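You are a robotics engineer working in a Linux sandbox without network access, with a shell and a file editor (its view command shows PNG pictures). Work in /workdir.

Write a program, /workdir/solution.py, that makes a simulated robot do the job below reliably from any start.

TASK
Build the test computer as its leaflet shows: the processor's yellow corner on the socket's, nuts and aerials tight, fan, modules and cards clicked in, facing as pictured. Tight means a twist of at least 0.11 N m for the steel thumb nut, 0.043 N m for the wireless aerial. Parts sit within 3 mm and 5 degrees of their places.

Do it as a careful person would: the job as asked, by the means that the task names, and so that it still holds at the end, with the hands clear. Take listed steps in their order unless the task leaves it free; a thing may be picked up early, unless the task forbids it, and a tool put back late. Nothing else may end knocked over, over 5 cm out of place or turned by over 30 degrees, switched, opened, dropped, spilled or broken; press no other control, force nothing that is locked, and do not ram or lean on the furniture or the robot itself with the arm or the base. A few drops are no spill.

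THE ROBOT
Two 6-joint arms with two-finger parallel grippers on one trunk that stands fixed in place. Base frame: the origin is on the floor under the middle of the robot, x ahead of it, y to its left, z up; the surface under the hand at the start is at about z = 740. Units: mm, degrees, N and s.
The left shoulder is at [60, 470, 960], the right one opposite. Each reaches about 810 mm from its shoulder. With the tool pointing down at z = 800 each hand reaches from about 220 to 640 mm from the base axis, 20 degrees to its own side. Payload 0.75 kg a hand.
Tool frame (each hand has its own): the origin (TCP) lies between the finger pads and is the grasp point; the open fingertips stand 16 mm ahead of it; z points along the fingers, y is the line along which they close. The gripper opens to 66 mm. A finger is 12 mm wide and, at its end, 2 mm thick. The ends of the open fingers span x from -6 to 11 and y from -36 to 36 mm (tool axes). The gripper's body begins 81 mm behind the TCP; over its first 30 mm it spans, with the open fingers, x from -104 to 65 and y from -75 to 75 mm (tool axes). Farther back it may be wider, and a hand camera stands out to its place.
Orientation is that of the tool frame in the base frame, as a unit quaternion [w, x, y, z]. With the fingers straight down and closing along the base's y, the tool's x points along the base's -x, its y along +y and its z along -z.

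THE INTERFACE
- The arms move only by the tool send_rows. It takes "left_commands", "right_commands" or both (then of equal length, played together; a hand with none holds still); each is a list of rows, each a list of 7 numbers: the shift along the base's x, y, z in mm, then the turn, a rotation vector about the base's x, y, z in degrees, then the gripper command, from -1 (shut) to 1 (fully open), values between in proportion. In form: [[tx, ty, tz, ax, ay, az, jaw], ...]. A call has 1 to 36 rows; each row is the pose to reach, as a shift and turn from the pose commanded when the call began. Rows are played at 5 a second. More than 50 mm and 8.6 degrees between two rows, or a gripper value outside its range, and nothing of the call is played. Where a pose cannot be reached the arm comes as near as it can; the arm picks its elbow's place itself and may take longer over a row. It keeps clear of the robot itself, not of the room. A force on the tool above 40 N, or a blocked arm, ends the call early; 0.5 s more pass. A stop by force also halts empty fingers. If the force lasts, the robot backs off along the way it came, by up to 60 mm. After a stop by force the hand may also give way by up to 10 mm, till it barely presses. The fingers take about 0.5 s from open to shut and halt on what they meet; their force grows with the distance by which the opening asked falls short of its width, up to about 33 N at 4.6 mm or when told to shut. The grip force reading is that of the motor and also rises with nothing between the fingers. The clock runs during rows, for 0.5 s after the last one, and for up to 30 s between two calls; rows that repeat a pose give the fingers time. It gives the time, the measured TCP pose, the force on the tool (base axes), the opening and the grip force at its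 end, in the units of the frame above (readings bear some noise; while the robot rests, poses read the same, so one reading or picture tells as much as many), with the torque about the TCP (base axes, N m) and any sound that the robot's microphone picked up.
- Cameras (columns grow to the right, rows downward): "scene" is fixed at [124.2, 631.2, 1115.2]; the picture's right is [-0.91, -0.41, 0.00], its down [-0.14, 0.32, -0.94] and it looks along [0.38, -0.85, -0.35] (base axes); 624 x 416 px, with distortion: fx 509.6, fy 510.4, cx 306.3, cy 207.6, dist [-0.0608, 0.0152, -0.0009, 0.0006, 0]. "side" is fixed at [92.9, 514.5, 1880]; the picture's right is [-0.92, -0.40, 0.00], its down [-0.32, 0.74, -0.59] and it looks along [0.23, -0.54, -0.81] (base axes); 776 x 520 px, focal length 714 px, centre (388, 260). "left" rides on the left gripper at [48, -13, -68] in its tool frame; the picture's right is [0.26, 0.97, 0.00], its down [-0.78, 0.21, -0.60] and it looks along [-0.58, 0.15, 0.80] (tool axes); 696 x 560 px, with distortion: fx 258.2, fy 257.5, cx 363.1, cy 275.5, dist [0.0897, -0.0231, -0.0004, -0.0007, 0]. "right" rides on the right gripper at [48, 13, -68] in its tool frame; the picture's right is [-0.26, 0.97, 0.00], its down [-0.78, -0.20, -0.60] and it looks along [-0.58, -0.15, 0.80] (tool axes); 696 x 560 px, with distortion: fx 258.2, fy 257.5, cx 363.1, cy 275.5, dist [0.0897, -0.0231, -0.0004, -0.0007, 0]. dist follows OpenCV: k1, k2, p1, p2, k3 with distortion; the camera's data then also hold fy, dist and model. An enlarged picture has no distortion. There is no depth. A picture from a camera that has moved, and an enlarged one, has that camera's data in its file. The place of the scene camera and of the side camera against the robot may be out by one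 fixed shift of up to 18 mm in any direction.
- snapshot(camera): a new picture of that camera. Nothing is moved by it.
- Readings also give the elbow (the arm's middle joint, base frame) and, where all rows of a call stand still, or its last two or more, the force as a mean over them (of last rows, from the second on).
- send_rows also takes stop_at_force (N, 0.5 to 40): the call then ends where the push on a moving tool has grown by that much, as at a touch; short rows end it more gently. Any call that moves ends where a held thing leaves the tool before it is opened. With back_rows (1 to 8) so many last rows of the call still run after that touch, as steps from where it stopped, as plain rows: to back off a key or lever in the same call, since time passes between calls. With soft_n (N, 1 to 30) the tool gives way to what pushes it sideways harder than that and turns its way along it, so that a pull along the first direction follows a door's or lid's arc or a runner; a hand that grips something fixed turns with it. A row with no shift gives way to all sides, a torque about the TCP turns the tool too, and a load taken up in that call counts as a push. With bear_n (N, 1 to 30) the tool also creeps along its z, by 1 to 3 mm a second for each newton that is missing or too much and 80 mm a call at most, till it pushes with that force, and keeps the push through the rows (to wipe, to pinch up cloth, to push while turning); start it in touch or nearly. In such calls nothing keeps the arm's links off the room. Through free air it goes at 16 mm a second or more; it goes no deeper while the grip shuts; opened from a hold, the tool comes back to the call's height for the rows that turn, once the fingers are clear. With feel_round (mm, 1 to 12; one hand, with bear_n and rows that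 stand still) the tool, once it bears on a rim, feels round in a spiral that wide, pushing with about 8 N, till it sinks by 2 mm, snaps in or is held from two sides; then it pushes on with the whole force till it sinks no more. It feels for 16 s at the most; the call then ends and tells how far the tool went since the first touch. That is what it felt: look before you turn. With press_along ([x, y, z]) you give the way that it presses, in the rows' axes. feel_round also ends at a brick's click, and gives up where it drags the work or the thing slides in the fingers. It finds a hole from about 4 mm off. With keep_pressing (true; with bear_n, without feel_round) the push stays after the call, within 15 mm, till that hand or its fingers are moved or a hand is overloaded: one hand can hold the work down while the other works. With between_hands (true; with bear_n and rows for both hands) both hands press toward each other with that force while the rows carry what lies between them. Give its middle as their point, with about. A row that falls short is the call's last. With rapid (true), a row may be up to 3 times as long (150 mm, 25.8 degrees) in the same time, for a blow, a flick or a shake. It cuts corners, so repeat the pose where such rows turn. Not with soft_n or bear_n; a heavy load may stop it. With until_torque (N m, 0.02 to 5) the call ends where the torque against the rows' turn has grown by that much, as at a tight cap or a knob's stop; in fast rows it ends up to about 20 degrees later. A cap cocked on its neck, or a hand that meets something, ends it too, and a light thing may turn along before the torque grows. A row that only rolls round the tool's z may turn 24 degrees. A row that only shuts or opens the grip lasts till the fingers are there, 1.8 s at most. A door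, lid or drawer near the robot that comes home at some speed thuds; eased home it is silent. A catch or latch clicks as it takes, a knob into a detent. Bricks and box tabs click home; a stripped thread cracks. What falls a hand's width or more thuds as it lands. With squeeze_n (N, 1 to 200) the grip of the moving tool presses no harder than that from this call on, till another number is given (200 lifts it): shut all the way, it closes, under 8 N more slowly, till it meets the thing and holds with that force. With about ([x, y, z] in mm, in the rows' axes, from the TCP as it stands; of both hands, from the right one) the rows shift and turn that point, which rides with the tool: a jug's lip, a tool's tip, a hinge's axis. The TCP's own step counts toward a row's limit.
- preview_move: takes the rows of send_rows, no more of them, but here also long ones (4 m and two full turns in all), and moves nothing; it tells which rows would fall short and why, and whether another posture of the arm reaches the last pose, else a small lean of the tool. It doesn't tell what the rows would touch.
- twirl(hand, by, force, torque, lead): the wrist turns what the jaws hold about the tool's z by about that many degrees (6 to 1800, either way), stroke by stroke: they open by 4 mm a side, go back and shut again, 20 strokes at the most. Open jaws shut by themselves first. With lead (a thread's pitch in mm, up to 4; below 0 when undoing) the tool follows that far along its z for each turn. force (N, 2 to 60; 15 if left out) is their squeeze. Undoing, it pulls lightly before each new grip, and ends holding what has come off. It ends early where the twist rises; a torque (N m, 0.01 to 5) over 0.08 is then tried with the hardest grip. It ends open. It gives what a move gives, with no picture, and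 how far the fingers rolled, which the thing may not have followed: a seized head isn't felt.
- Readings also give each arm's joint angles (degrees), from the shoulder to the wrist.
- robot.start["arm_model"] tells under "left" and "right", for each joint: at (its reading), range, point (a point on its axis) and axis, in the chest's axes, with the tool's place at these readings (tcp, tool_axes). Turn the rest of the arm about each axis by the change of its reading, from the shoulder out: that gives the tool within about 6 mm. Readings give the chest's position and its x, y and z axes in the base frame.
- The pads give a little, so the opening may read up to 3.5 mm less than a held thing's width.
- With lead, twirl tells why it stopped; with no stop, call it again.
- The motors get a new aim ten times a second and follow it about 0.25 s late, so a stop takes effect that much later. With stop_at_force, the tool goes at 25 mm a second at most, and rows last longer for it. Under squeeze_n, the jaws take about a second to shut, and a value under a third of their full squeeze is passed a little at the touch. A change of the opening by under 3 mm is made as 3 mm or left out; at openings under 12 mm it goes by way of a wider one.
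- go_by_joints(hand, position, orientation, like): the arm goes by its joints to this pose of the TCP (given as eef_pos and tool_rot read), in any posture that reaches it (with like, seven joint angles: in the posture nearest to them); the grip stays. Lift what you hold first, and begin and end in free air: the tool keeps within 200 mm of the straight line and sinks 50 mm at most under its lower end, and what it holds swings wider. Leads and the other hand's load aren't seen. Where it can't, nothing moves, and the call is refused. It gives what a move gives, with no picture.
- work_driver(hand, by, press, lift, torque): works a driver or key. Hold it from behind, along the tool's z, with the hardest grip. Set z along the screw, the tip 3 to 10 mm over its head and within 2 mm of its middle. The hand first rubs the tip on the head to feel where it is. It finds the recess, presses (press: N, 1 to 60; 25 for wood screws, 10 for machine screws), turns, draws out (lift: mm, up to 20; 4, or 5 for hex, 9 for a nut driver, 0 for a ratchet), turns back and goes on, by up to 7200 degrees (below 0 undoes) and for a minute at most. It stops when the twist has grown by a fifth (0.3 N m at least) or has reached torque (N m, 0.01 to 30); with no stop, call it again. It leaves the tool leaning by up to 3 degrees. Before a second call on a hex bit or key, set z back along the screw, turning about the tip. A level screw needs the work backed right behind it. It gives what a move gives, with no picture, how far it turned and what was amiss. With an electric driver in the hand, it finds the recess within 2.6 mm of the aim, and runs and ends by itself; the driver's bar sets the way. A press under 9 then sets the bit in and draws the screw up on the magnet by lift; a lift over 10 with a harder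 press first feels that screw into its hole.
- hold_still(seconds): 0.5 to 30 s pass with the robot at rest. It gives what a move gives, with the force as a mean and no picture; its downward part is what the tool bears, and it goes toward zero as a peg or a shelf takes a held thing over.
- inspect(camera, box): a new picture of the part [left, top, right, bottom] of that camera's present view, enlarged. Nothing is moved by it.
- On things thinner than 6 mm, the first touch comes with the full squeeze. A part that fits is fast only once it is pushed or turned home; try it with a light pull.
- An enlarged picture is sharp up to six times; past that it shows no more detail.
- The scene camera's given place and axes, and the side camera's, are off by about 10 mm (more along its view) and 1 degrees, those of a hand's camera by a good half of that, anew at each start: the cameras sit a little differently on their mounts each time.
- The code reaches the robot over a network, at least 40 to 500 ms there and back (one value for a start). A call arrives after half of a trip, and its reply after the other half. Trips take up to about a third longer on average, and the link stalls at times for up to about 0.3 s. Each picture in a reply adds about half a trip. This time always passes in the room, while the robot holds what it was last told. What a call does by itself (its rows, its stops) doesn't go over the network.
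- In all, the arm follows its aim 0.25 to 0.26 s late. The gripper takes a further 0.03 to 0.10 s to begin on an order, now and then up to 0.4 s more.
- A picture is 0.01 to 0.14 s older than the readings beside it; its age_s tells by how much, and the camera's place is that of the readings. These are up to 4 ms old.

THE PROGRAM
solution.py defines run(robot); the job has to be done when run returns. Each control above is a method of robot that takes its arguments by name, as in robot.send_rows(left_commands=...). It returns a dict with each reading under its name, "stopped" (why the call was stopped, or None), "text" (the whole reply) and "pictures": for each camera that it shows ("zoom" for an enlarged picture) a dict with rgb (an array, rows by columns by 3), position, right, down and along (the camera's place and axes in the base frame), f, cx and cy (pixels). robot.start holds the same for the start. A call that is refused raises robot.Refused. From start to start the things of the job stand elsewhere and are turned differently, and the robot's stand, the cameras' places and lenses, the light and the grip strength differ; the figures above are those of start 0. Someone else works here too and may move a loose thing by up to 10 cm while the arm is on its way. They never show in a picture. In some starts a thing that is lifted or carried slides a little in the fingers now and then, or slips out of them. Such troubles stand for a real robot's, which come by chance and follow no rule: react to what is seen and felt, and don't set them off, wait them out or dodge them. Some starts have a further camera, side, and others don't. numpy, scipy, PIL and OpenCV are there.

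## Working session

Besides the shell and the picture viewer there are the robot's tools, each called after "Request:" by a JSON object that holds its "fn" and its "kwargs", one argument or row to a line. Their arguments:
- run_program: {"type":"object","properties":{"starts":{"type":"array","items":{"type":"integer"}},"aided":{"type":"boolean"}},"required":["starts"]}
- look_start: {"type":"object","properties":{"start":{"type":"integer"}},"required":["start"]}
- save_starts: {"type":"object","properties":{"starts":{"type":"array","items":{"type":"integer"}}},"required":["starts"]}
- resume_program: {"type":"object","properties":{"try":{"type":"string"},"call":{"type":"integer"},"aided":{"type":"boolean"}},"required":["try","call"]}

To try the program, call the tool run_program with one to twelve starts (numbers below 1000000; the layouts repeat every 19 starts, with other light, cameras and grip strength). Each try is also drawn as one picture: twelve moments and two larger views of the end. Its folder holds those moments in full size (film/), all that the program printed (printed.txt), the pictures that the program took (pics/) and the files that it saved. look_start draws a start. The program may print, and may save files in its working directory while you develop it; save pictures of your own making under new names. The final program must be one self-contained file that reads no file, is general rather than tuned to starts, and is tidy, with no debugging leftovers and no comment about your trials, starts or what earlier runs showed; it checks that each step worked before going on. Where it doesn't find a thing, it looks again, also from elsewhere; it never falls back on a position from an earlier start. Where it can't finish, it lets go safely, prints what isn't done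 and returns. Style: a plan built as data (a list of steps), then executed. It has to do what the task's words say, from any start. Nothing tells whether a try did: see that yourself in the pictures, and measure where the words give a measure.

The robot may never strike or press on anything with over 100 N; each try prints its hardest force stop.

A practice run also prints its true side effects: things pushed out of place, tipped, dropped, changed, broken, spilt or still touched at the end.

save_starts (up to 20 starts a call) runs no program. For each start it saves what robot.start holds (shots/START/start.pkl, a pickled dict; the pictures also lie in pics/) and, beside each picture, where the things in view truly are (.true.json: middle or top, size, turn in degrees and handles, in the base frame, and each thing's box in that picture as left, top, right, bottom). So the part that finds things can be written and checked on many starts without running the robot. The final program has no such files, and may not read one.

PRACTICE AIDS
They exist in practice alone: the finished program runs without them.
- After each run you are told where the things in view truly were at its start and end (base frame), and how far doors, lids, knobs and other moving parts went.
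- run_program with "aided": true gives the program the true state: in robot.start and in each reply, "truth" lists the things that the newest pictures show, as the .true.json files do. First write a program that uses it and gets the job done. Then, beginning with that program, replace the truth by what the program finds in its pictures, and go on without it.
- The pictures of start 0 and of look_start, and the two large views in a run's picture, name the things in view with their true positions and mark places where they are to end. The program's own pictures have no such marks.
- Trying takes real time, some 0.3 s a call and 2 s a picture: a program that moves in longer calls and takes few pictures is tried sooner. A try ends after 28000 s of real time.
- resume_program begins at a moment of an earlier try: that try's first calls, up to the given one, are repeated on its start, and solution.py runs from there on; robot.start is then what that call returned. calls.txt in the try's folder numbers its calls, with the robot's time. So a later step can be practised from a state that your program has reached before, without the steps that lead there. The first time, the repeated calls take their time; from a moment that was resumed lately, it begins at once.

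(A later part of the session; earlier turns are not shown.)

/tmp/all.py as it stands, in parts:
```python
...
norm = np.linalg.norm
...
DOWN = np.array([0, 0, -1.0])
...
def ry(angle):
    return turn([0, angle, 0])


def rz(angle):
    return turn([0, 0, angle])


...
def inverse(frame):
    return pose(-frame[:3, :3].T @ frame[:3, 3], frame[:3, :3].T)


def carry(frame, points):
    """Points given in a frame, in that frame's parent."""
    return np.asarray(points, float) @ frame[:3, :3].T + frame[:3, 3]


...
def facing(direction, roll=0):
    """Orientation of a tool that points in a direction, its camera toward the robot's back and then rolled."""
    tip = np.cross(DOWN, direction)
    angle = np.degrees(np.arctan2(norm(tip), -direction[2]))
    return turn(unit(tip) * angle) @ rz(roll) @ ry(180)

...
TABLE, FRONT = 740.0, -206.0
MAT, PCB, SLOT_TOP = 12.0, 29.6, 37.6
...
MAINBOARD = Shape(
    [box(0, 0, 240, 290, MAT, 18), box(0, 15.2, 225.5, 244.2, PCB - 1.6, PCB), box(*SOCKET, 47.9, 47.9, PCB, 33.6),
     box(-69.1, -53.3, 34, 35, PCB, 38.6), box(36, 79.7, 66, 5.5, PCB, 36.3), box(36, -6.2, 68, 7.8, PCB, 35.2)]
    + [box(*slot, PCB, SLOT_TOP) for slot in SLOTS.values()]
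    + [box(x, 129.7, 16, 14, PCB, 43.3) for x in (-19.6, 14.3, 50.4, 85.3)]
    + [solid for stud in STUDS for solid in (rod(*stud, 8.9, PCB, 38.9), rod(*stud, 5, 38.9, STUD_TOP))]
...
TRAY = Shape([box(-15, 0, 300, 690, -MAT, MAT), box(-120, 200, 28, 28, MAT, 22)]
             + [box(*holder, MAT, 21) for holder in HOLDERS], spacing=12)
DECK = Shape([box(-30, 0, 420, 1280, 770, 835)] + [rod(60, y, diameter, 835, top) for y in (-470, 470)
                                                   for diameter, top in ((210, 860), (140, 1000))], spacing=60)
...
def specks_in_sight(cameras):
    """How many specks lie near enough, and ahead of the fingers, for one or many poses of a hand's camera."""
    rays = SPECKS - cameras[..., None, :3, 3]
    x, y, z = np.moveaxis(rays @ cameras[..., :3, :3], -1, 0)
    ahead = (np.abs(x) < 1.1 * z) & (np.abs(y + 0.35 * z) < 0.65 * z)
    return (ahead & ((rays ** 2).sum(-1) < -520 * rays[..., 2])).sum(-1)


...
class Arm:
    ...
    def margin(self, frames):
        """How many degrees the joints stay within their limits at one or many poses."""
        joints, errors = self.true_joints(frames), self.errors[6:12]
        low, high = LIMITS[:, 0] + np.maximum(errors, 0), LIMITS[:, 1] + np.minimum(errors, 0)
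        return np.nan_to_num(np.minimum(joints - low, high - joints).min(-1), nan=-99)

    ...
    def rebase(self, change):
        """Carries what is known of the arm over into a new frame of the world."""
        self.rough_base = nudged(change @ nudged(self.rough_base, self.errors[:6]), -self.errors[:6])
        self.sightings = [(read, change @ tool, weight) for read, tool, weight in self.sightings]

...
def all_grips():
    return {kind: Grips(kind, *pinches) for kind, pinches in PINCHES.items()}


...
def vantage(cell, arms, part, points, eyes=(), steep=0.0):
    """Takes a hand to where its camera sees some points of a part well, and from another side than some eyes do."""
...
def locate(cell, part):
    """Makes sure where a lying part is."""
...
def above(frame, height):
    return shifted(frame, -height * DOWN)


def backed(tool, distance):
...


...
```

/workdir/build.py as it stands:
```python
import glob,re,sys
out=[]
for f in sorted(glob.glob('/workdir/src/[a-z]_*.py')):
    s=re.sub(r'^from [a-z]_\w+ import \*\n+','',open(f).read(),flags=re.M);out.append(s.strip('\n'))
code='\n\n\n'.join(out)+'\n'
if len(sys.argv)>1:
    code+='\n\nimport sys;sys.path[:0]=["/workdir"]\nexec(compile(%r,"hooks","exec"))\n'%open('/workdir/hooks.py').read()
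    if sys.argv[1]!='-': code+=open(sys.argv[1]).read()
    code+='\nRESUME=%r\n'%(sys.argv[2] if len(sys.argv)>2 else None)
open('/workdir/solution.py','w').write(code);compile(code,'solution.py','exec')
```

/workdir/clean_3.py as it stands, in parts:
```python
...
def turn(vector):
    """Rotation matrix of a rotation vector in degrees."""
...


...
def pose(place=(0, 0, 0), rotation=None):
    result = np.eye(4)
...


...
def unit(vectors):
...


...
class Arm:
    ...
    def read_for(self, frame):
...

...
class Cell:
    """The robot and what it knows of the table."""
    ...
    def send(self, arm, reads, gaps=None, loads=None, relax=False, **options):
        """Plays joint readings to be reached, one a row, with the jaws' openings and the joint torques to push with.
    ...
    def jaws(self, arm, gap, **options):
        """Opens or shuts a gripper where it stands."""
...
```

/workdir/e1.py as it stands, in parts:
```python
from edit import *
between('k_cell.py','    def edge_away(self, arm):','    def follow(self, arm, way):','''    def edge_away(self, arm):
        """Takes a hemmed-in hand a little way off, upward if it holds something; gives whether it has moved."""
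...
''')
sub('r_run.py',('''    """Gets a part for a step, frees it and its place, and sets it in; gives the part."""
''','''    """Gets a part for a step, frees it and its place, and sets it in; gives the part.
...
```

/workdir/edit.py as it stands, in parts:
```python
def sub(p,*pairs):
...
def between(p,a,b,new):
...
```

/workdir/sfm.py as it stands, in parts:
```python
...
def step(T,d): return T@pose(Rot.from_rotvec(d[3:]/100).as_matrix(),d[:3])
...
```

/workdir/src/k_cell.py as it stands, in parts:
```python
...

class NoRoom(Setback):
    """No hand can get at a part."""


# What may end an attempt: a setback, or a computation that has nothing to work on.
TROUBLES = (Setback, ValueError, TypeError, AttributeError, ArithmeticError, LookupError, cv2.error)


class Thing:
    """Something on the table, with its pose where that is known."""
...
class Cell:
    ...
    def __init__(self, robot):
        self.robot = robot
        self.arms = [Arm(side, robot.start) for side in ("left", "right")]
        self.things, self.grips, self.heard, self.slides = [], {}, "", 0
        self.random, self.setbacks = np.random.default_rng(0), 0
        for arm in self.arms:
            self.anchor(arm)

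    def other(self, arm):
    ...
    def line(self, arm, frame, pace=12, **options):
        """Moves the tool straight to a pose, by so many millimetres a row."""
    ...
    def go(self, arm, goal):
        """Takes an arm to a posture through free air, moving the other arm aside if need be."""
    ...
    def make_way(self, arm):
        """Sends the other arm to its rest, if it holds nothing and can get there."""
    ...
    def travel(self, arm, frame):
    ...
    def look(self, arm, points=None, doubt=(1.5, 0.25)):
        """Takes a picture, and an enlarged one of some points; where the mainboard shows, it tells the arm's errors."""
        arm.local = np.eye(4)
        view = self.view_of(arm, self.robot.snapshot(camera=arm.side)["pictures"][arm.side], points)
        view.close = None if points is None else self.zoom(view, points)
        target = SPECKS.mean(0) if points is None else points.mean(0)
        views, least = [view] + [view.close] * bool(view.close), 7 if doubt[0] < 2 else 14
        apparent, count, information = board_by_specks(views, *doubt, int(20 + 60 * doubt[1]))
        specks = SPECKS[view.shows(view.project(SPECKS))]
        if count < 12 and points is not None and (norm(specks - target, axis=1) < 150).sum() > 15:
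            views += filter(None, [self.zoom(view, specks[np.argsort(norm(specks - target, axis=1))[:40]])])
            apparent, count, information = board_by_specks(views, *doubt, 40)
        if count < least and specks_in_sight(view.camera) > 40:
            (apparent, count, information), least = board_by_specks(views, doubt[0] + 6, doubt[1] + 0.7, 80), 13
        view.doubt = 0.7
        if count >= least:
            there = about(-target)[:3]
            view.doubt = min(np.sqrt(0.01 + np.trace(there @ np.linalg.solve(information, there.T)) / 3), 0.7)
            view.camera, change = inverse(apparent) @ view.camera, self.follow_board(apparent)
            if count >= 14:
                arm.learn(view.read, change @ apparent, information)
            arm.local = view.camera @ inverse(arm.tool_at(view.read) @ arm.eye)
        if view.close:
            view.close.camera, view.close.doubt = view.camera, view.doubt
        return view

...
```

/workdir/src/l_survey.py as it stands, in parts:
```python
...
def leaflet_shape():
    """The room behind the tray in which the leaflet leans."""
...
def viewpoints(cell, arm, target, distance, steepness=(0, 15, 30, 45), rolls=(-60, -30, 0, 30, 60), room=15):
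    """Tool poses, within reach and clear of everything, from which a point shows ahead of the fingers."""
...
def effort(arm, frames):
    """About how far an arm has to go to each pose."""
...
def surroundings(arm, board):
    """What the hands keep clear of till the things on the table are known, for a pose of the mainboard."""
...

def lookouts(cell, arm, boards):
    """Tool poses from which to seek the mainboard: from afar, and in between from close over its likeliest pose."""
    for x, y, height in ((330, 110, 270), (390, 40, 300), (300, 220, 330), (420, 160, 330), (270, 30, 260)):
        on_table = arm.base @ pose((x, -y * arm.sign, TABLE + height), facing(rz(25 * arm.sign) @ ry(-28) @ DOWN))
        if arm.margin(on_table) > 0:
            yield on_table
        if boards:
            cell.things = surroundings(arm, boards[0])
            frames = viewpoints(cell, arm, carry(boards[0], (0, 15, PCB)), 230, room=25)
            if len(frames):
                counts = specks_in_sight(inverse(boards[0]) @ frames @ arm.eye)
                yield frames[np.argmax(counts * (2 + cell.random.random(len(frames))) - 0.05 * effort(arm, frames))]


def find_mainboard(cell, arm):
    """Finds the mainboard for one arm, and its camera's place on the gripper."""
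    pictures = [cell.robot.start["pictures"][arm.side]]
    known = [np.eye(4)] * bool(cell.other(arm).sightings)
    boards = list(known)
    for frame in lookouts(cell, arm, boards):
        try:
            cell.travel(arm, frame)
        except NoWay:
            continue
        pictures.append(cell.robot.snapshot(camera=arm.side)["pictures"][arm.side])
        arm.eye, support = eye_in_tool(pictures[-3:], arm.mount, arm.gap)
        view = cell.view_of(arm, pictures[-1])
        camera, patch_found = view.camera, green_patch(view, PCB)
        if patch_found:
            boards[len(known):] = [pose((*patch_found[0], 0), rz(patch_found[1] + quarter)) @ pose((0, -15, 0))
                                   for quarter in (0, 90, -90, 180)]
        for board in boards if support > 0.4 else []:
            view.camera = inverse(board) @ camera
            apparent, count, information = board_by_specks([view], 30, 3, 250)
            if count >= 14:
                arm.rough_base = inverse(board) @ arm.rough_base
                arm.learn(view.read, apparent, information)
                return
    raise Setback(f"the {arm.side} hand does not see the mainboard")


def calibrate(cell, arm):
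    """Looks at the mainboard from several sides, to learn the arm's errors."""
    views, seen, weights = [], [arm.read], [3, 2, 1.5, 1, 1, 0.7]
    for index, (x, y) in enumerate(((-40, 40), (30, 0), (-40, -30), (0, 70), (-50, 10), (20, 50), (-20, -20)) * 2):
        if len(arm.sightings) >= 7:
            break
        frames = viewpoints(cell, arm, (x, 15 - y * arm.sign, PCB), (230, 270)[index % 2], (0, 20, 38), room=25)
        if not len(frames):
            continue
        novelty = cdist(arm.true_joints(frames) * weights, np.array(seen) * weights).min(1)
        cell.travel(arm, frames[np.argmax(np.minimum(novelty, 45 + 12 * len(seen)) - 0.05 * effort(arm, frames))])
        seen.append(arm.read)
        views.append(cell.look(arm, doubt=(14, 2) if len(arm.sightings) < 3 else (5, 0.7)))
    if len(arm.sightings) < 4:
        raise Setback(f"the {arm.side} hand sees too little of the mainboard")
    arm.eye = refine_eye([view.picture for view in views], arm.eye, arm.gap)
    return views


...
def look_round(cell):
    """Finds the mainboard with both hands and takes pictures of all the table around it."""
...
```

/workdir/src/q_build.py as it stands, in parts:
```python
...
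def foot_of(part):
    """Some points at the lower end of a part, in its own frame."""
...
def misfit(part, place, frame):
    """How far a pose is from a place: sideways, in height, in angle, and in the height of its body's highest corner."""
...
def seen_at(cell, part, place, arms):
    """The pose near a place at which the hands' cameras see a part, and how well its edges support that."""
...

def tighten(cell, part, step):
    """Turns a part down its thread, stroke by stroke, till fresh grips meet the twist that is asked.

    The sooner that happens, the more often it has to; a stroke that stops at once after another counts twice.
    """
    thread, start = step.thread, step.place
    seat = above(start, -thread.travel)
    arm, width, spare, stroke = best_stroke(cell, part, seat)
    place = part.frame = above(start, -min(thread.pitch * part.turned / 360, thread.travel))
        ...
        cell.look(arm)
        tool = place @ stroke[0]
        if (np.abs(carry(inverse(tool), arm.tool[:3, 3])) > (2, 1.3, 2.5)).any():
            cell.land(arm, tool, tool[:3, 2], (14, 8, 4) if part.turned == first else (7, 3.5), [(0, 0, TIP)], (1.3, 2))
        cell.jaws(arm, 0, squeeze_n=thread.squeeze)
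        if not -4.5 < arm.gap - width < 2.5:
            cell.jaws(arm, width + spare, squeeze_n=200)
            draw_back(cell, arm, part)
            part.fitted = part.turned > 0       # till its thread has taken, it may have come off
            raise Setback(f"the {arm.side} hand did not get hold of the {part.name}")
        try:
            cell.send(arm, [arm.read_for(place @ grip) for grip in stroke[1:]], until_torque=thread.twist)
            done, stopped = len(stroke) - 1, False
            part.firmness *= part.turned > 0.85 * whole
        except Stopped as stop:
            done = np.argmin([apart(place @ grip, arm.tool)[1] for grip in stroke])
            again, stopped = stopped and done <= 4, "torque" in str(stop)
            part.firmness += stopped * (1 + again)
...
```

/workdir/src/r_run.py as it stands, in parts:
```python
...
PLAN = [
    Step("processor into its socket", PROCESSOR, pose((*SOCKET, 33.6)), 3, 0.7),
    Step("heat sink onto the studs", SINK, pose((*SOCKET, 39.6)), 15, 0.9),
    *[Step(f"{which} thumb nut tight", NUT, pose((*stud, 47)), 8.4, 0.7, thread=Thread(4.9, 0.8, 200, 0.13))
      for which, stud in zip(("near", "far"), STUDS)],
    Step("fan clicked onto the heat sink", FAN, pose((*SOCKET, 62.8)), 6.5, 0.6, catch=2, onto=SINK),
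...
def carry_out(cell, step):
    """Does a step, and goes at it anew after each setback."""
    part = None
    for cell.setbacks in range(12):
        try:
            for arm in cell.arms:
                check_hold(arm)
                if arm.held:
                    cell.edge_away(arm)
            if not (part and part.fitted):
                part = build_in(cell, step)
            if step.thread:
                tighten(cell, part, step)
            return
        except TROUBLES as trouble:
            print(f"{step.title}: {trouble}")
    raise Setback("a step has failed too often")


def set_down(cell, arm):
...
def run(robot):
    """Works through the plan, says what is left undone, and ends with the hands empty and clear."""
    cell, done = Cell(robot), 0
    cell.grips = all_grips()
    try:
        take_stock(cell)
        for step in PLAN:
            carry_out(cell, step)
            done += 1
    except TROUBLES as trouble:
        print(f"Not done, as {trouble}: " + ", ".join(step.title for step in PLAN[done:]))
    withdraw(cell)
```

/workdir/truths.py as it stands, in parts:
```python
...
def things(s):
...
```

```bash
cd /workdir; cp clean_3.py solution.py; grep -h "stroke end" runs/053_*/log*.txt 2>/dev/null | head -20; ls runs/053_start89 | head -30
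```

```text
[235]   stroke end F [-1.4 -3.1  5.9] T [-0.13  0.03  0.  ] gap 14.0 [-0.03  0.25  0.82 -0.08 -0.24  0.38]
[250]   stroke end F [ -9.9 -11.8  -0.2] T [ 0.16 -0.24  0.05] gap 14.0 [-0.51 -3.13 -5.02 -0.56  0.42  0.16]
[265]   stroke end F [ -7.1 -10.    0.9] T [ 0.23 -0.21  0.02] gap 14.0 [ 0.3  -0.54 -1.37 -0.34 -0.04  0.04]
[272]   stroke end F [-3.1 -4.5  1.1] T [-0.02 -0.16  0.03] gap 14.0 [-0.28  0.46 -0.88 -0.01  0.01  0.37]
[287]   stroke end F [-5.9 -7.8  0.4] T [-0.02 -0.16  0.07] gap 14.0 [-0.4   0.42 -1.68  0.2  -0.06  0.69]
[298]   stroke end F [-6.9 -9.2  1.3] T [ 0.21 -0.18  0.08] gap 14.0 [ 0.19 -0.32  0.48 -0.17 -0.28  0.21]
[305]   stroke end F [-6.9 -8.7  0.4] T [ 0.23 -0.25  0.07] gap 14.0 [-0.04 -0.02 -0.03 -0.04  0.    0.09]
[320]   stroke end F [-7.2 -9.1  4.7] T [ 0.17 -0.17  0.07] gap 14.0 [-0.04  0.36  2.3   0.1  -0.2   0.38]
[327]   stroke end F [-2.  -2.2 -0.5] T [0.14 0.13 0.  ] gap 14.0 [  -2.72    3.38   -0.61    0.65    0.29 -150.55]
[333]   stroke end F [-2.  -1.5 -1.3] T [ 0.23  0.03 -0.02] gap 14.8 [ -2.48   1.16   1.74   0.22  -0.08 -83.83]
[421]   stroke end F [-8.1 -9.1  2.2] T [0.11 0.11 0.06] gap 14.0 [-0.42  0.27  0.33  0.06 -0.19  0.41]
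[426]   stroke end F [-9.  -9.8  2.2] T [0.16 0.02 0.07] gap 14.5 [-1.21  0.56 -0.34  0.33  0.12  0.29]
[431]   stroke end F [-7.8 -9.7  1.6] T [0.11 0.02 0.03] gap 14.5 [-0.5   0.41 -0.31  0.04 -0.18  0.36]
[436]   stroke end F [-7.8 -8.3  1.1] T [0.14 0.04 0.09] gap 14.0 [-1.18  0.28 -0.2   0.23  0.16  0.41]
[441]   stroke end F [-6.3 -7.6  1.5] T [0.14 0.07 0.03] gap 14.8 [-1.73  0.31 -1.39  0.4   0.02  0.26]
[458]   stroke end F [-3.4 -6.2  2.2] T [0.18 0.01 0.01] gap 14.0 [-0.4   0.4  -0.39  0.18 -0.08 -0.08]
[463]   stroke end F [-5.6 -7.4  1.3] T [0.2  0.   0.08] gap 14.8 [-0.09  0.04  0.88  0.23 -0.06 -0.13]
[468]   stroke end F [-6.5 -9.9  1.4] T [ 0.11 -0.02  0.01] gap 14.0 [-1.    0.34 -0.8  -0.06 -0.16  0.34]
[473]   stroke end F [-7.3 -8.1  0.9] T [0.16 0.01 0.03] gap 14.0 [-1.11  0.26 -1.6   0.42 -0.08  0.38]
[490]   stroke end F [-4.4 -7.   0.1] T [0.16 0.01 0.11] gap 14.8 [-1.61  0.08 -2.57  0.44  0.03  0.38]
calls.txt
ck_0066_stock.pkl
ck_0119_held_processor.pkl
ck_0163_held_processor.pkl
ck_0192_done0.pkl
ck_0229_held_heat_sink.pkl
ck_0260_done1.pkl
ck_0307_held_thumb_nut.pkl
ck_0333_loose_thumb_nut.pkl
ck_0528_done2.pkl
ck_0621_held_thumb_nut.pkl
ck_0644_loose_thumb_nut.pkl
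ck_1157_done3.pkl
ck_1178_held_fan.pkl
ck_1246_held_fan.pkl
ck_1350_held_fan.pkl
ck_1385_done4.pkl
ck_1428_held_memory_stick.pkl
ck_1561_held_memory_stick.pkl
ck_1680_held_memory_stick.pkl
ck_1728_done5.pkl
ck_1748_held_memory_stick.pkl
ck_1768_done6.pkl
ck_1788_held_orange_module.pkl
ck_1808_done7.pkl
ck_1888_held_yellow_module.pkl
ck_1918_done8.pkl
ck_1947_held_graphics_card.pkl
ck_1973_done9.pkl
ck_1993_held_sound_card.pkl
```

```bash
cd /workdir; cat > solution.py <<'EOF'
import numpy as np
def run(robot):
    rng=np.random.default_rng(1)
    for trial in range(60):
        axis=np.r_[rng.normal(size=2)*0.04,-1.0];axis/=np.linalg.norm(axis)
        drift=rng.normal(size=3)*[1.5,1.5,1.2]
        ks=list(range(1,13))+list(range(11,-5,-1))+[-3,-2,-1,0]
        rows=[[*(drift*min(abs(k)/5,1)).tolist(),*(6.0*k*axis).tolist(),-1] for k in ks]
        r=robot.send_rows(right_commands=rows)
        if r['stopped'] or trial%10==0: print(trial,r['stopped'],r['right_eef_pos'],r['right_force'],r['right_finger_gap'])
        if r['stopped']: print(axis,drift,r['text']);break
EOF
```

```text
(no output)
```

Request:
{"fn": "resume_program", "kwargs": {
  "try": "058_start84",
  "call": 1431
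}}

```text
start 84: the program ran to its end; ended at 2747 s after 41 calls; force stops 1, the hardest at 40 N; side effects: pc bench tipped; pc aerial1 is still touched; picture: runs/061_start84/film.png
truly, at the start (base frame, mm): processor middle [370.0, 180.0, 765.0], turned -90.0 degrees; copper heat sink middle [463.0, 358.0, 763.0], turned -45.0 degrees; steel thumb nut middle [344.0, 320.0, 759.0], turned -43.0 degrees; steel thumb nut middle [348.0, 128.0, 759.0], turned 18.0 degrees; cooler fan middle [599.0, 184.0, 759.0], turned -45.0 degrees; red memory stick middle [545.0, -205.0, 773.0], turned -90.0 degrees; red memory stick middle [546.0, -250.0, 773.0], turned -90.0 degrees; yellow power module middle [683.0, -283.0, 747.0], turned -36.0 degrees; orange drive module middle [500.0, -315.0, 778.0], turned -90.0 degrees; graphics card middle [456.0, -292.0, 778.0], turned 91.0 degrees; blue sound card middle [365.0, -272.0, 780.0], turned -90.0 degrees; wireless aerial middle [590.0, 300.0, 803.0], turned -90.0 degrees; wireless aerial middle [535.0, 245.0, 803.0], turned -90.0 degrees; test bench mainboard middle [490.0, -20.0, 774.0], turned -90.0 degrees; computer parts board middle [475.0, -20.0, 751.0], turned -90.0 degrees
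truly, at the end (base frame, mm): copper heat sink middle [490.0, -65.0, 781.0], turned -80.0 degrees; steel thumb nut middle [548.0, -52.0, 769.0], turned -49.0 degrees; steel thumb nut middle [432.0, -74.0, 792.0], turned 23.0 degrees; cooler fan middle [486.0, -65.0, 765.0], turned 10.0 degrees; red memory stick middle [450.0, -164.0, 760.0], turned -95.0 degrees; red memory stick middle [478.0, 5.0, 785.0], turned 101.0 degrees; yellow power module middle [500.0, 52.0, 778.0], turned 107.0 degrees; graphics card middle [405.0, -109.0, 784.0], turned 100.0 degrees; blue sound card middle [366.0, -125.0, 805.0], turned 101.0 degrees; wireless aerial middle [591.0, 300.0, 803.0], turned -90.0 degrees; wireless aerial middle [493.0, -174.0, 781.0], turned 50.0 degrees; test bench mainboard middle [452.0, -33.0, 808.0], turned 101.0 degrees; computer parts board middle [475.0, -20.0, 751.0], turned -90.0 degrees; test computer leaflet middle [801.0, -10.0, 873.0], turned -81.0 degrees
0 None [560.6, -148.7, 811.9] [2.3, 1.1, -2.8] 12.5
10 None [546.1, -157.4, 817.4] [4.6, 1.6, -1.2] 12.5
20 None [528.8, -168.4, 823.2] [-4.0, -1.8, 1.3] 12.5
30 None [515.4, -172.5, 824.3] [3.8, 2.2, 0.6] 12.5
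40 stopped in row 15 (right hand): the force on the tool passed its limit at 40 N (the readings are from after the stop); the commanded pose is now the measured one [511.7, -193.0, 792.5] [1.3, 0.2, 1.6] 12.5
[ 0.07270667  0.08032727 -0.99411331] [-1.59715656  0.55922268 -0.80796291] time_s: 2747.2
left_eef_pos: [281.7, 451.1, 1068.7]
left_tool_rot: [0.076, -0.001, 0.997, -0.006]
left_force: [0.1, 0.1, -0.5]
left_torque: [0.0, -0.03, 0.03]
left_finger_gap: 34.4
left_finger_force: 0.1
left_joint angles: [4.9, -31.7, 0.0, 118.0, 0.0, 85.1, 5.1]
left_elbow: [-46.9, 478.9, 1245.9]
right_eef_pos: [511.7, -193.0, 792.5]
right_tool_rot: [-0.094, 0.921, -0.333, -0.179]
right_force: [1.3, 0.2, 1.6]
right_torque: [-0.07, 0.17, 0.09]
right_finger_gap: 12.5
right_finger_force: 23.9
right_joint angles: [23.4, 52.7, 0.0, 60.7, 22.7, 75.7, -124.3]
right_elbow: [311.9, -360.8, 1095.0]
right joints allow a turn about the tool's z of: [300.0, -50.0]
the right wrist leant on something, up to 9 N
chest position: [-0.1, 0.0, 960.1]
chest axes: [[1.0, 0.0, 0.0], [0.0, 1.0, 0.0], [0.0, 0.0, 1.0]]
heard: pop
stops so far: 1, the hardest at 40 N
stopped in row 15 (right hand): the force on the tool passed its limit at 40 N (the readings are from after the stop); the commanded pose is now the measured one
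```

```bash
cd /workdir; cp clean_3.py solution.py; sed -n '/^def watchful/,$p' src/n_scene.py; sed -n '/^def approach/,/^def [a-z]/p;/^def draw_back/,/^def [a-z]/p' src/p_hold.py
```

```text
def watchful(cell):
    """Keeps the hands above anything that may lie on the table unseen."""
    cell.things.append(UNSEEN)
    try:
        yield
    finally:
        cell.things.remove(UNSEEN)


def visible_share(cell, arm, eyes, points, part):
    """For each eye, the share of some points that neither the things nor the other arm hide."""
    rays = unit(eyes[:, None] - points)
    steps = np.r_[6:40:6, 45:130:14, 150:260:25][:, None]
    probes = np.insert(points[:, None] + steps * rays[:, :, None], 3, 0, axis=-1)
    free = cell.room(probes, [part, UNSEEN]).min(-1) > 0
    return (free & (ball_gap(probes, cell.arm_balls(cell.other(arm), False)) > 1)).mean(1)


def vantage(cell, arms, part, points, eyes=(), steep=0.0):
    """Takes a hand to where its camera sees some points of a part well, and from another side than some eyes do."""
    target, options = points.mean(0), []
    for arm in arms:
        frames = np.concatenate([viewpoints(cell, arm, target, distance, (0, 18, 35, 50), room=14).reshape(-1, 4, 4)
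                                 for distance in (190, 240, 300, 370)])
        if len(frames):
            frames = frames[ball_gap(carry_balls(frames, coarse_hand(OPEN)), cell.arm_balls(cell.other(arm))) > 25]
        if not len(frames):
            continue
        cameras = (frames @ arm.eye)[:, :3, 3]
        sides = unit(cameras - target)
        novelty = np.minimum(cdist(sides, unit(np.array(eyes) - target)).min(1), 1) if len(eyes) else 0
        worth = novelty + steep * sides[:, 2] - 0.003 * norm(cameras - target, axis=1) - 0.0003 * effort(arm, frames)
        worth += 0.1 * cell.whims(len(frames)) - 0.5 * np.exp(-arm.margin(frames) / 6)
        if part.holder:
            worth += np.minimum(specks_in_sight(frames @ arm.eye), 50) / 60
        some = np.argsort(-worth)[:260]
        worth = worth[some] + 2.5 * visible_share(cell, arm, cameras[some], points, part)
        options += [(worth[index], arm, frames[some[index]]) for index in np.argsort(-worth)[:24:4]]
    for _, arm, frame in sorted(options, key=lambda option: -option[0]):
        way = cell.route(arm, arm.read_for(frame))
        if way is not None:
            cell.follow(arm, way)
            return arm
    return None


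def examine(cell, part, arms):
    """Looks at a lying part from several sides, and fits it there or nearby; gives how sure that is."""
    views, sureness = [], 0
    for count in range(1, 5):
        points = carry(part.frame, part.shape.points[pick_some(8, len(part.shape.points))])
        eyes = [view.camera[:3, 3] for view in views]
        arm = (vantage(cell, arms[:1], part, points, eyes, 0.2 if views else 2)
               or vantage(cell, arms[1:], part, points, eyes, 0.2 if views else 2))
        if arm is None:
            break
        views.append(cell.look(arm, part.middle + 1.25 * (carry(part.frame, part.shape.corners) - part.middle)))
        if count >= (3 if part.kind is NUT else 2):
            search = search_in(cell, views, [part], part.middle[:2] - 130, part.middle[:2] + 130)
            sureness, frame = search.find(part.kind, [part.frame])
            moved = frame is not None and norm(carry(frame, part.shape.middle) - part.middle) > 0.5 * part.shape.radius
            if sureness > 0.6 * SURE:
                part.frame = frame
                if part.kind is GRAPHICS and fan_odds(views, frame) < 1.2:
                    sureness = min(sureness, 0.99 * SURE)
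            if moved or sureness > SURE or sureness < 0.6 * SURE:
                return 0.99 * SURE * (sureness > 0.6 * SURE) if moved else sureness
    return sureness


def seek(cell, part):
    """Looks over the whole table for a part whose place is not known."""
    part.frame, views = None, []
    with watchful(cell):
        for arm in cell.arms:
            cell.make_way(arm)
            views += survey(cell, arm, [(x, -y * arm.sign) for x, y in SPOTS + [(0, 70)]])
    part.frame = search_in(cell, views).find(part.kind)[1]


def locate(cell, part):
    """Makes sure where a lying part is."""
    for attempt in range(5):
        if part.frame is None:
            seek(cell, part)
        if part.frame is not None:
            sureness = examine(cell, part, sorted(cell.arms, key=lambda arm: norm(arm.shoulder - part.middle)))
            if sureness > SURE * (1 - 0.1 * attempt):
                return
            if sureness < 0.6 * SURE:
                part.frame = None
    raise Setback(f"the {part.name} is not to be found")
def approach(cell, arm, part, tool, gap):
    """Opens a hand and takes it to where it can come straight in to a pose on a part; shuns that grip if it cannot."""
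    cell.jaws(arm, gap, squeeze_n=200)
    way = np.array([backed(tool, back) for back in range(0, max(BACKS) + 1, 5)])
    room = np.minimum.accumulate(cell.room(carry_balls(way, hand_balls(arm.sign, gap)), [part]).min(1))
    try:
        come_near(cell, arm, [way[back // 5] for back in BACKS if room[back // 5] > min(room[0], 1.5) - 1])
    except NoWay:
        cell.grips[part.kind].shun(inverse(part.frame) @ tool)
        raise


def take(cell, arm, part, grip, width, gap):
def draw_back(cell, arm, part):
    """Draws an open hand back from a part, as far as it takes to be clear of it."""
    tool, balls = arm.tool_at(arm.aim), hand_balls(arm.sign, arm.gap)
    skin = carry(inverse(tool) @ part.frame, part.shape.skin)
    within = TIP - skin[np.abs(skin[:, 0]) < 30, 2].min(initial=TIP)
    for back in (max(40, within + 12), 40, 25, 15):
        way = np.array(between(tool, backed(tool, back), 5))
        if arm.margin(way[-1]) > -2 and (back == 15 or cell.room(carry_balls(way, balls), [part]).min() > 0):
            return cell.line(arm, way[-1], 8, relax=True)


def let_go(cell, arm, gap, place=None):
```

```bash
cd /workdir; cat > probe_2.py <<'EOF'
import numpy as np
SEED,SIGMA,N=2,2.5,70
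def run(robot):
    rng=np.random.default_rng(SEED)
    for trial in range(N):
        axis=np.r_[rng.normal(size=2)*0.03,-1.0];axis/=np.linalg.norm(axis)
        drift=rng.normal(size=3)*SIGMA
        ks=list(range(1,11))+list(range(9,-1,-1))
        rows=[[*(drift*min(abs(k)/5,1)).tolist(),*(6.0*k*axis).tolist(),-1] for k in ks]
        r=robot.send_rows(right_commands=rows)
        odd=[l for l in r['text'].split('\n') if 'heard' in l or 'reach' in l]
        if r['stopped'] or odd or trial%15==0: print(trial,r['stopped'],r['right_eef_pos'],r['right_force'],r['right_finger_gap'],odd)
        if r['stopped']: print(axis,drift);break
EOF
cp probe_2.py solution.py
```

```text
(no output)
```

Request:
{"fn": "resume_program", "kwargs": {
  "try": "058_start84",
  "call": 1431
}}

```text
start 84: the program ran to its end; ended at 2843 s after 70 calls; force stops 0; side effects: pc aerial1 is still touched; picture: runs/062_start84/film.png
truly, at the start (base frame, mm): processor middle [370.0, 180.0, 765.0], turned -90.0 degrees; copper heat sink middle [463.0, 358.0, 763.0], turned -45.0 degrees; steel thumb nut middle [344.0, 320.0, 759.0], turned -43.0 degrees; steel thumb nut middle [348.0, 128.0, 759.0], turned 18.0 degrees; cooler fan middle [599.0, 184.0, 759.0], turned -45.0 degrees; red memory stick middle [545.0, -205.0, 773.0], turned -90.0 degrees; red memory stick middle [546.0, -250.0, 773.0], turned -90.0 degrees; yellow power module middle [683.0, -283.0, 747.0], turned -36.0 degrees; orange drive module middle [500.0, -315.0, 778.0], turned -90.0 degrees; graphics card middle [456.0, -292.0, 778.0], turned 91.0 degrees; blue sound card middle [365.0, -272.0, 780.0], turned -90.0 degrees; wireless aerial middle [590.0, 300.0, 803.0], turned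 -90.0 degrees; wireless aerial middle [535.0, 245.0, 803.0], turned -90.0 degrees; test bench mainboard middle [490.0, -20.0, 774.0], turned -90.0 degrees; computer parts board middle [475.0, -20.0, 751.0], turned -90.0 degrees
truly, at the end (base frame, mm): copper heat sink middle [518.0, 15.0, 794.0], turned 88.0 degrees; steel thumb nut middle [579.0, 13.0, 794.0], turned 133.0 degrees; steel thumb nut middle [459.0, 18.0, 794.0], turned -47.0 degrees; cooler fan middle [518.0, 15.0, 810.0], turned -2.0 degrees; red memory stick middle [521.0, 83.0, 790.0], turned 88.0 degrees; red memory stick middle [516.0, -52.0, 790.0], turned -92.0 degrees; yellow power module middle [547.0, -106.0, 792.0], turned -92.0 degrees; orange drive module middle [474.0, -103.0, 795.0], turned -92.0 degrees; graphics card middle [426.0, 32.0, 804.0], turned -92.0 degrees; blue sound card middle [385.0, 58.0, 797.0], turned -92.0 degrees; wireless aerial middle [591.0, 300.0, 803.0], turned -90.0 degrees; wireless aerial middle [566.0, -142.0, 845.0], turned 34.0 degrees; computer parts board middle [475.0, -20.0, 751.0], turned -90.0 degrees; test bench mainboard middle [482.0, -20.0, 774.0], turned -92.0 degrees; test computer leaflet middle [801.0, -10.0, 873.0], turned -81.0 degrees
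0 None [567.4, -145.8, 829.2] [-10.9, -5.4, -0.6] 12.5 []
15 None [567.9, -146.8, 827.9] [-12.3, -4.2, 0.3] 12.5 []
30 None [568.6, -145.8, 828.8] [-11.4, -4.5, 0.0] 12.5 []
45 None [567.8, -146.5, 827.9] [-11.0, -5.7, -0.4] 12.5 []
60 None [568.0, -145.7, 829.3] [-11.9, -4.9, -0.8] 12.5 []
```

```bash
cd /workdir; cp clean_3.py solution.py
```

```text
(no output)
```

```bash
cd /workdir; cat > probe_3.py <<'EOF'


def run(robot):
    SEED,SIGMA,N,SQ=3,1.5,70,26
    cell=Cell(robot);arm=cell.arms[1];arm.jaw=0;rng=np.random.default_rng(SEED)
    tool=arm.tool;c=tool[:3,3].copy()
    def at(a,axis=(0,0,-1.),d=np.zeros(3)): return pose(c+d,turn(np.array(axis)*a))@pose(-c)@tool
    cell.jaws(arm,26,squeeze_n=200)
    cell.send(arm,[arm.read_for(at(a)) for a in (6,12,18,24,24)],relax=True)
    cell.jaws(arm,0,squeeze_n=SQ)
    for trial in range(N):
        axis=unit(np.r_[rng.normal(size=2)*0.03,-1.0]);drift=rng.normal(size=3)*SIGMA
        angles=list(range(30,79,6))+list(range(72,5,-6))+[12,18,24]
        try: r=cell.send(arm,[arm.read_for(at(a,axis,drift*min(abs(a-24)/30,1))) for a in angles])
        except Stopped as e: print(trial,e,axis,drift,cell.heard[-600:]);break
        odd=[l for l in r['text'].split('\n') if 'heard' in l]
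        if odd or trial%12==0: print(trial,r['right_eef_pos'],r['right_force'],r['right_finger_gap'],odd)
EOF
cat clean_3.py probe_3.py > solution.py
```

```text
(no output)
```

Request:
{"fn": "resume_program", "kwargs": {
  "try": "058_start84",
  "call": 1431
}}

```text
start 84: the program ran to its end; ended at 2904 s after 75 calls; force stops 0; side effects: pc aerial1 is still touched; pc power is still touched; picture: runs/063_start84/film.png
truly, at the start (base frame, mm): processor middle [370.0, 180.0, 765.0], turned -90.0 degrees; copper heat sink middle [463.0, 358.0, 763.0], turned -45.0 degrees; steel thumb nut middle [344.0, 320.0, 759.0], turned -43.0 degrees; steel thumb nut middle [348.0, 128.0, 759.0], turned 18.0 degrees; cooler fan middle [599.0, 184.0, 759.0], turned -45.0 degrees; red memory stick middle [545.0, -205.0, 773.0], turned -90.0 degrees; red memory stick middle [546.0, -250.0, 773.0], turned -90.0 degrees; yellow power module middle [683.0, -283.0, 747.0], turned -36.0 degrees; orange drive module middle [500.0, -315.0, 778.0], turned -90.0 degrees; graphics card middle [456.0, -292.0, 778.0], turned 91.0 degrees; blue sound card middle [365.0, -272.0, 780.0], turned -90.0 degrees; wireless aerial middle [590.0, 300.0, 803.0], turned -90.0 degrees; wireless aerial middle [535.0, 245.0, 803.0], turned -90.0 degrees; test bench mainboard middle [490.0, -20.0, 774.0], turned -90.0 degrees; computer parts board middle [475.0, -20.0, 751.0], turned -90.0 degrees
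truly, at the end (base frame, mm): copper heat sink middle [519.0, 1.0, 794.0], turned 86.0 degrees; steel thumb nut middle [580.0, -3.0, 794.0], turned 130.0 degrees; steel thumb nut middle [460.0, 4.0, 794.0], turned -50.0 degrees; cooler fan middle [519.0, 1.0, 810.0], turned -4.0 degrees; red memory stick middle [524.0, 68.0, 790.0], turned 87.0 degrees; red memory stick middle [515.0, -67.0, 790.0], turned -94.0 degrees; yellow power module middle [544.0, -120.0, 792.0], turned -93.0 degrees; orange drive module middle [471.0, -117.0, 795.0], turned -94.0 degrees; graphics card middle [427.0, 20.0, 804.0], turned -93.0 degrees; blue sound card middle [387.0, 47.0, 797.0], turned -94.0 degrees; wireless aerial middle [591.0, 300.0, 803.0], turned -90.0 degrees; wireless aerial middle [558.0, -166.0, 835.0], turned 173.0 degrees; test bench mainboard middle [482.0, -34.0, 774.0], turned -94.0 degrees; computer parts board middle [476.0, -20.0, 751.0], turned -90.0 degrees; test computer leaflet middle [801.0, -10.0, 873.0], turned -81.0 degrees
0 [565.2, -148.4, 816.8] [9.6, 3.6, -2.1] 12.6 []
12 [565.1, -147.9, 817.2] [12.1, 6.4, -3.2] 12.5 []
24 [564.3, -147.1, 817.2] [9.6, 4.3, -1.6] 12.5 []
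36 [564.2, -146.7, 817.6] [10.1, 5.6, -0.4] 12.6 []
48 [563.0, -146.8, 816.8] [9.0, 4.7, -1.2] 12.5 []
60 [558.9, -143.1, 817.7] [5.8, 3.6, -1.6] 8.8 []
```

```bash
cd /workdir; cp clean_3.py solution.py
```

```text
(no output)
```

```bash
cd /workdir; cat > e_.py <<'EOF'
from edit import *
sub('k_cell.py',('''class NoRoom(Setback):
    """No hand can get at a part."""
''','''class NoRoom(Setback):
    """No hand can get at a part."""


class Upset(Setback):
    """The mainboard has left its place, so that no step counts as done any more."""
'''),
('''        self.random, self.setbacks = np.random.default_rng(0), 0
''','''        self.random, self.setbacks = np.random.default_rng(0), 0
        self.board_seen = False     # in the last picture
'''),
('''        view.doubt = 0.7
        if count >= least:
''','''        view.doubt, self.board_seen = 0.7, count >= least
        if self.board_seen:
'''))
between('l_survey.py','def lookouts','def find_mainboard','''def overlooks(cell, arm, board):
    """A tool pose, another at each call, that shows much of the mainboard if it has some pose; as a list, maybe empty."""
    frames = viewpoints(cell, arm, carry(board, (0, 15, PCB)), 230, room=25)
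    if not len(frames):
        return []
    counts = specks_in_sight(inverse(board) @ frames @ arm.eye)
    return [frames[np.argmax(counts * (2 + cell.random.random(len(frames))) - 0.05 * effort(arm, frames))]]


def lookouts(cell, arm, boards):
    """Tool poses from which to seek the mainboard: from afar, and in between from close over its likeliest pose."""
    for x, y, height in ((330, 110, 270), (390, 40, 300), (300, 220, 330), (420, 160, 330), (270, 30, 260)):
        on_table = arm.base @ pose((x, -y * arm.sign, TABLE + height), facing(rz(25 * arm.sign) @ ry(-28) @ DOWN))
        if arm.margin(on_table) > 0:
            yield on_table
        if boards:
            cell.things = surroundings(arm, boards[0])
            yield from overlooks(cell, arm, boards[0])


''')
sub('l_survey.py',('''"""A tool pose, another at each call, that shows much of the mainboard if it has some pose; as a list, maybe empty."""''',
'''"""At most one tool pose, chosen partly by chance, that shows much of the mainboard if it lies at some pose."""'''),
('''def calibrate(cell, arm):''','''def mainboard_gone(cell):
    """Whether the hands, if both are free, look for the mainboard from several sides in vain."""
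    misses = 0
    for arm in cell.arms * 4:
        if cell.board_seen or arm.held or cell.other(arm).held:
            break
        with contextlib.suppress(*TROUBLES):
            for frame in overlooks(cell, arm, np.eye(4)):
                cell.travel(arm, frame)
                cell.make_way(arm)
                cell.look(arm, doubt=(14, 2))
                misses += not cell.board_seen
    return misses > 5 and not cell.board_seen


def calibrate(cell, arm):'''))
sub('q_build.py',('''def tighten(cell, part, step):''','''def still_on(cell, part, arm):
    """Whether a part is still on its thread; where a hand does not see it there, it is sought."""
    place = part.frame
    if seen_at(cell, part, place, (arm,))[1] < 0.3:
        locate(cell, part)
    return (misfit(part, place, part.frame)[:3] < (4, 6, 10)).all()


def tighten(cell, part, step):'''),
('''            part.fitted = part.turned > 0       # till its thread has taken, it may have come off
''','''            if not (part.turned and still_on(cell, part, arm)):
                part.fitted, part.turned, part.firmness = False, 0.0, 0
'''))
sub('r_run.py',('''            print(f"{step.title}: {trouble}")
''','''            print(f"{step.title}: {trouble}")
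        if mainboard_gone(cell):
            raise Upset("the mainboard has left its place")
'''),
('''        print(f"Not done, as {trouble}: " + ", ".join(step.title for step in PLAN[done:]))
''','''        undone = PLAN if isinstance(trouble, Upset) else PLAN[done:]
        print(f"Not done, as {trouble}: " + ", ".join(step.title for step in undone))
'''))
EOF
./py e_.py; ./py build.py; ./py lint.py | tail -8 | cut -c1-100; cp solution.py clean_4.py
cat > probe_4.py <<'EOF'


def run(robot):
    global survey, board_by_specks
    cell=Cell(robot);cell.grips=all_grips();arm=cell.arms[1]
    cell.jaws(arm,40,squeeze_n=200);cell.line(arm,backed(arm.tool,60),10);cell.line(arm,above(arm.tool,70),10)
    for a in cell.arms: cell.jaws(a,66)
    robot.start['pictures']={s:robot.snapshot(camera=s)['pictures'][s] for s in('left','right')}
    real=survey;survey=lambda *a: []
    look_round(cell);survey=real
    cell.things=[Thing("mainboard",MAINBOARD,np.eye(4),veil=1,fitted=True),Thing("tray",TRAY,np.eye(4),veil=1),Thing("deck",DECK,cell.arms[0].base,veil=1),Thing("leaflet",leaflet_shape(),np.eye(4),veil=0.6)]
    for st in PLAN[:12]: cell.things.append(Thing(st.kind.name,st.kind.shape,st.place,st.kind,fitted=True))
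    f=board_by_specks
    def g(views,shift,*a):
        r=f(views,shift,*a)
        if shift>=14: print(views[0].arm.side,r[1],end='; ')
        return r
    board_by_specks=g
    for k in range(3):
        cell.board_seen=False;print('gone?',mainboard_gone(cell))
    part=cell.things[-1];a=vantage(cell,[arm],part,carry(part.frame,foot_of(part)))
    print('still on',still_on(cell,part,a))
    cell.board_seen=False
    for a in cell.arms: cell.go(a,a.rest)
    for a in cell.arms: a.rebase(pose((0,-140,0)))
    print('gone (world shifted)?',mainboard_gone(cell))
EOF
cat clean_4.py probe_4.py > solution.py
```

```text
undefined in tighten ['stop']
undefined in carry_out ['trouble']
undefined in run ['trouble']
unused in _add_box ['faces']
unused in _add_mark ['edges']
unused in outline ['eye']
long []
no doc ['__init__', '_add_box', '_add_rod', '_add_mark', '__init__', '__init__', '__init__', '__init
```

Request:
{"fn": "resume_program", "kwargs": {
  "try": "058_start84",
  "call": 1431
}}

```text
start 84: the program crashed; ended at 2524 s after 4 calls; force stops 0; side effects: none; picture: runs/064_start84/film.png
truly, at the start (base frame, mm): processor middle [370.0, 180.0, 765.0], turned -90.0 degrees; copper heat sink middle [463.0, 358.0, 763.0], turned -45.0 degrees; steel thumb nut middle [344.0, 320.0, 759.0], turned -43.0 degrees; steel thumb nut middle [348.0, 128.0, 759.0], turned 18.0 degrees; cooler fan middle [599.0, 184.0, 759.0], turned -45.0 degrees; red memory stick middle [545.0, -205.0, 773.0], turned -90.0 degrees; red memory stick middle [546.0, -250.0, 773.0], turned -90.0 degrees; yellow power module middle [683.0, -283.0, 747.0], turned -36.0 degrees; orange drive module middle [500.0, -315.0, 778.0], turned -90.0 degrees;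 graphics card middle [456.0, -292.0, 778.0], turned 91.0 degrees; blue sound card middle [365.0, -272.0, 780.0], turned -90.0 degrees; wireless aerial middle [590.0, 300.0, 803.0], turned -90.0 degrees; wireless aerial middle [535.0, 245.0, 803.0], turned -90.0 degrees; test bench mainboard middle [490.0, -20.0, 774.0], turned -90.0 degrees; computer parts board middle [475.0, -20.0, 751.0], turned -90.0 degrees
truly, at the end (base frame, mm): copper heat sink middle [520.0, 18.0, 794.0], turned 88.0 degrees; steel thumb nut middle [581.0, 16.0, 794.0], turned 132.0 degrees; steel thumb nut middle [461.0, 19.0, 794.0], turned -48.0 degrees; cooler fan middle [520.0, 18.0, 810.0], turned -2.0 degrees; red memory stick middle [522.0, 86.0, 790.0], turned 89.0 degrees; red memory stick middle [519.0, -50.0, 790.0], turned -92.0 degrees; yellow power module middle [550.0, -103.0, 792.0], turned -91.0 degrees; orange drive module middle [478.0, -101.0, 795.0], turned -91.0 degrees; graphics card middle [427.0, 33.0, 804.0], turned -91.0 degrees; blue sound card middle [386.0, 58.0, 797.0], turned -91.0 degrees; wireless aerial middle [591.0, 299.0, 803.0], turned -90.0 degrees; wireless aerial middle [566.0, -148.0, 835.0], turned 38.0 degrees; test bench mainboard middle [484.0, -18.0, 774.0], turned -91.0 degrees; computer parts board middle [475.0, -21.0, 751.0], turned -90.0 degrees; test computer leaflet middle [801.0, -10.0, 873.0], turned -81.0 degrees
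Traceback (most recent call last):
  File "solution.py", line 3005, in run
    cell.jaws(arm,40,squeeze_n=200);cell.line(arm,backed(arm.tool,60),10);cell.line(arm,above(arm.tool,70),10)
                                                                          ~~~~~~~~~^^^^^^^^^^^^^^^^^^^^^^^^^^^
  File "solution.py", line 1382, in line
    raise Setback(f"the {arm.side} arm does not reach")
<run_path>.Setback: the right arm does not reach
```

```bash
cd /workdir; cp clean_4.py solution.py
```

```text
(no output)
```

```bash
cd /workdir; sed -i 's/cell.line(arm,above(arm.tool,70),10)/cell.send(arm,list(np.linspace(arm.aim,arm.aim-[0,12,0,0,0,0],10)))/' probe_4.py; cat clean_4.py probe_4.py > solution.py
```

```text
(no output)
```

Request:
{"fn": "resume_program", "kwargs": {
  "try": "058_start84",
  "call": 1431
}}

```text
start 84: the program ran to its end; ended at 2749 s after 87 calls; force stops 0; side effects: none; picture: runs/065_start84/film.png
truly, at the start (base frame, mm): processor middle [370.0, 180.0, 765.0], turned -90.0 degrees; copper heat sink middle [463.0, 358.0, 763.0], turned -45.0 degrees; steel thumb nut middle [344.0, 320.0, 759.0], turned -43.0 degrees; steel thumb nut middle [348.0, 128.0, 759.0], turned 18.0 degrees; cooler fan middle [599.0, 184.0, 759.0], turned -45.0 degrees; red memory stick middle [545.0, -205.0, 773.0], turned -90.0 degrees; red memory stick middle [546.0, -250.0, 773.0], turned -90.0 degrees; yellow power module middle [683.0, -283.0, 747.0], turned -36.0 degrees; orange drive module middle [500.0, -315.0, 778.0], turned -90.0 degrees; graphics card middle [456.0, -292.0, 778.0], turned 91.0 degrees; blue sound card middle [365.0, -272.0, 780.0], turned -90.0 degrees; wireless aerial middle [590.0,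 300.0, 803.0], turned -90.0 degrees; wireless aerial middle [535.0, 245.0, 803.0], turned -90.0 degrees; test bench mainboard middle [490.0, -20.0, 774.0], turned -90.0 degrees; computer parts board middle [475.0, -20.0, 751.0], turned -90.0 degrees
truly, at the end (base frame, mm): copper heat sink middle [520.0, 18.0, 794.0], turned 88.0 degrees; steel thumb nut middle [581.0, 16.0, 794.0], turned 132.0 degrees; steel thumb nut middle [461.0, 19.0, 794.0], turned -48.0 degrees; cooler fan middle [520.0, 18.0, 810.0], turned -2.0 degrees; red memory stick middle [522.0, 86.0, 790.0], turned 89.0 degrees; red memory stick middle [519.0, -50.0, 790.0], turned -92.0 degrees; yellow power module middle [550.0, -103.0, 792.0], turned -91.0 degrees; orange drive module middle [478.0, -101.0, 795.0], turned -91.0 degrees; graphics card middle [427.0, 33.0, 804.0], turned -91.0 degrees; blue sound card middle [386.0, 58.0, 797.0], turned -91.0 degrees; wireless aerial middle [591.0, 299.0, 803.0], turned -90.0 degrees; wireless aerial middle [566.0, -148.0, 835.0], turned 38.0 degrees; test bench mainboard middle [484.0, -18.0, 774.0], turned -91.0 degrees; computer parts board middle [475.0, -21.0, 751.0], turned -90.0 degrees; test computer leaflet middle [801.0, -10.0, 873.0], turned -81.0 degrees
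left 24; gone? False
left 18; gone? False
left 22; gone? False
still on True
left 4; left 4; right 3; right 4; left 3; left 3; right 4; right 4; left 4; left 4; right 4; right 4; left 5; left 4; right 3; right 4; gone (world shifted)? True
```

```bash
cd /workdir; cp clean_4.py solution.py
```

```text
(no output)
```

```bash
cd /workdir; rm -rf bak_src_16; cp -r src bak_src_16; cmp solution.py clean_4.py && grep -c "^def run" solution.py; grep -nE "open\(|print\(|import " solution.py
```

```text
1
9:import contextlib
10:import copy
11:import itertools
12:import typing
14:import cv2
15:import numpy as np
16:from scipy.linalg import block_diag
17:from scipy.spatial import cKDTree
18:from scipy.spatial.distance import cdist
19:from scipy.spatial.transform import Rotation
2961:            print(f"{step.title}: {trouble}")
2998:        print(f"Not done, as {trouble}: " + ", ".join(step.title for step in undone))
```

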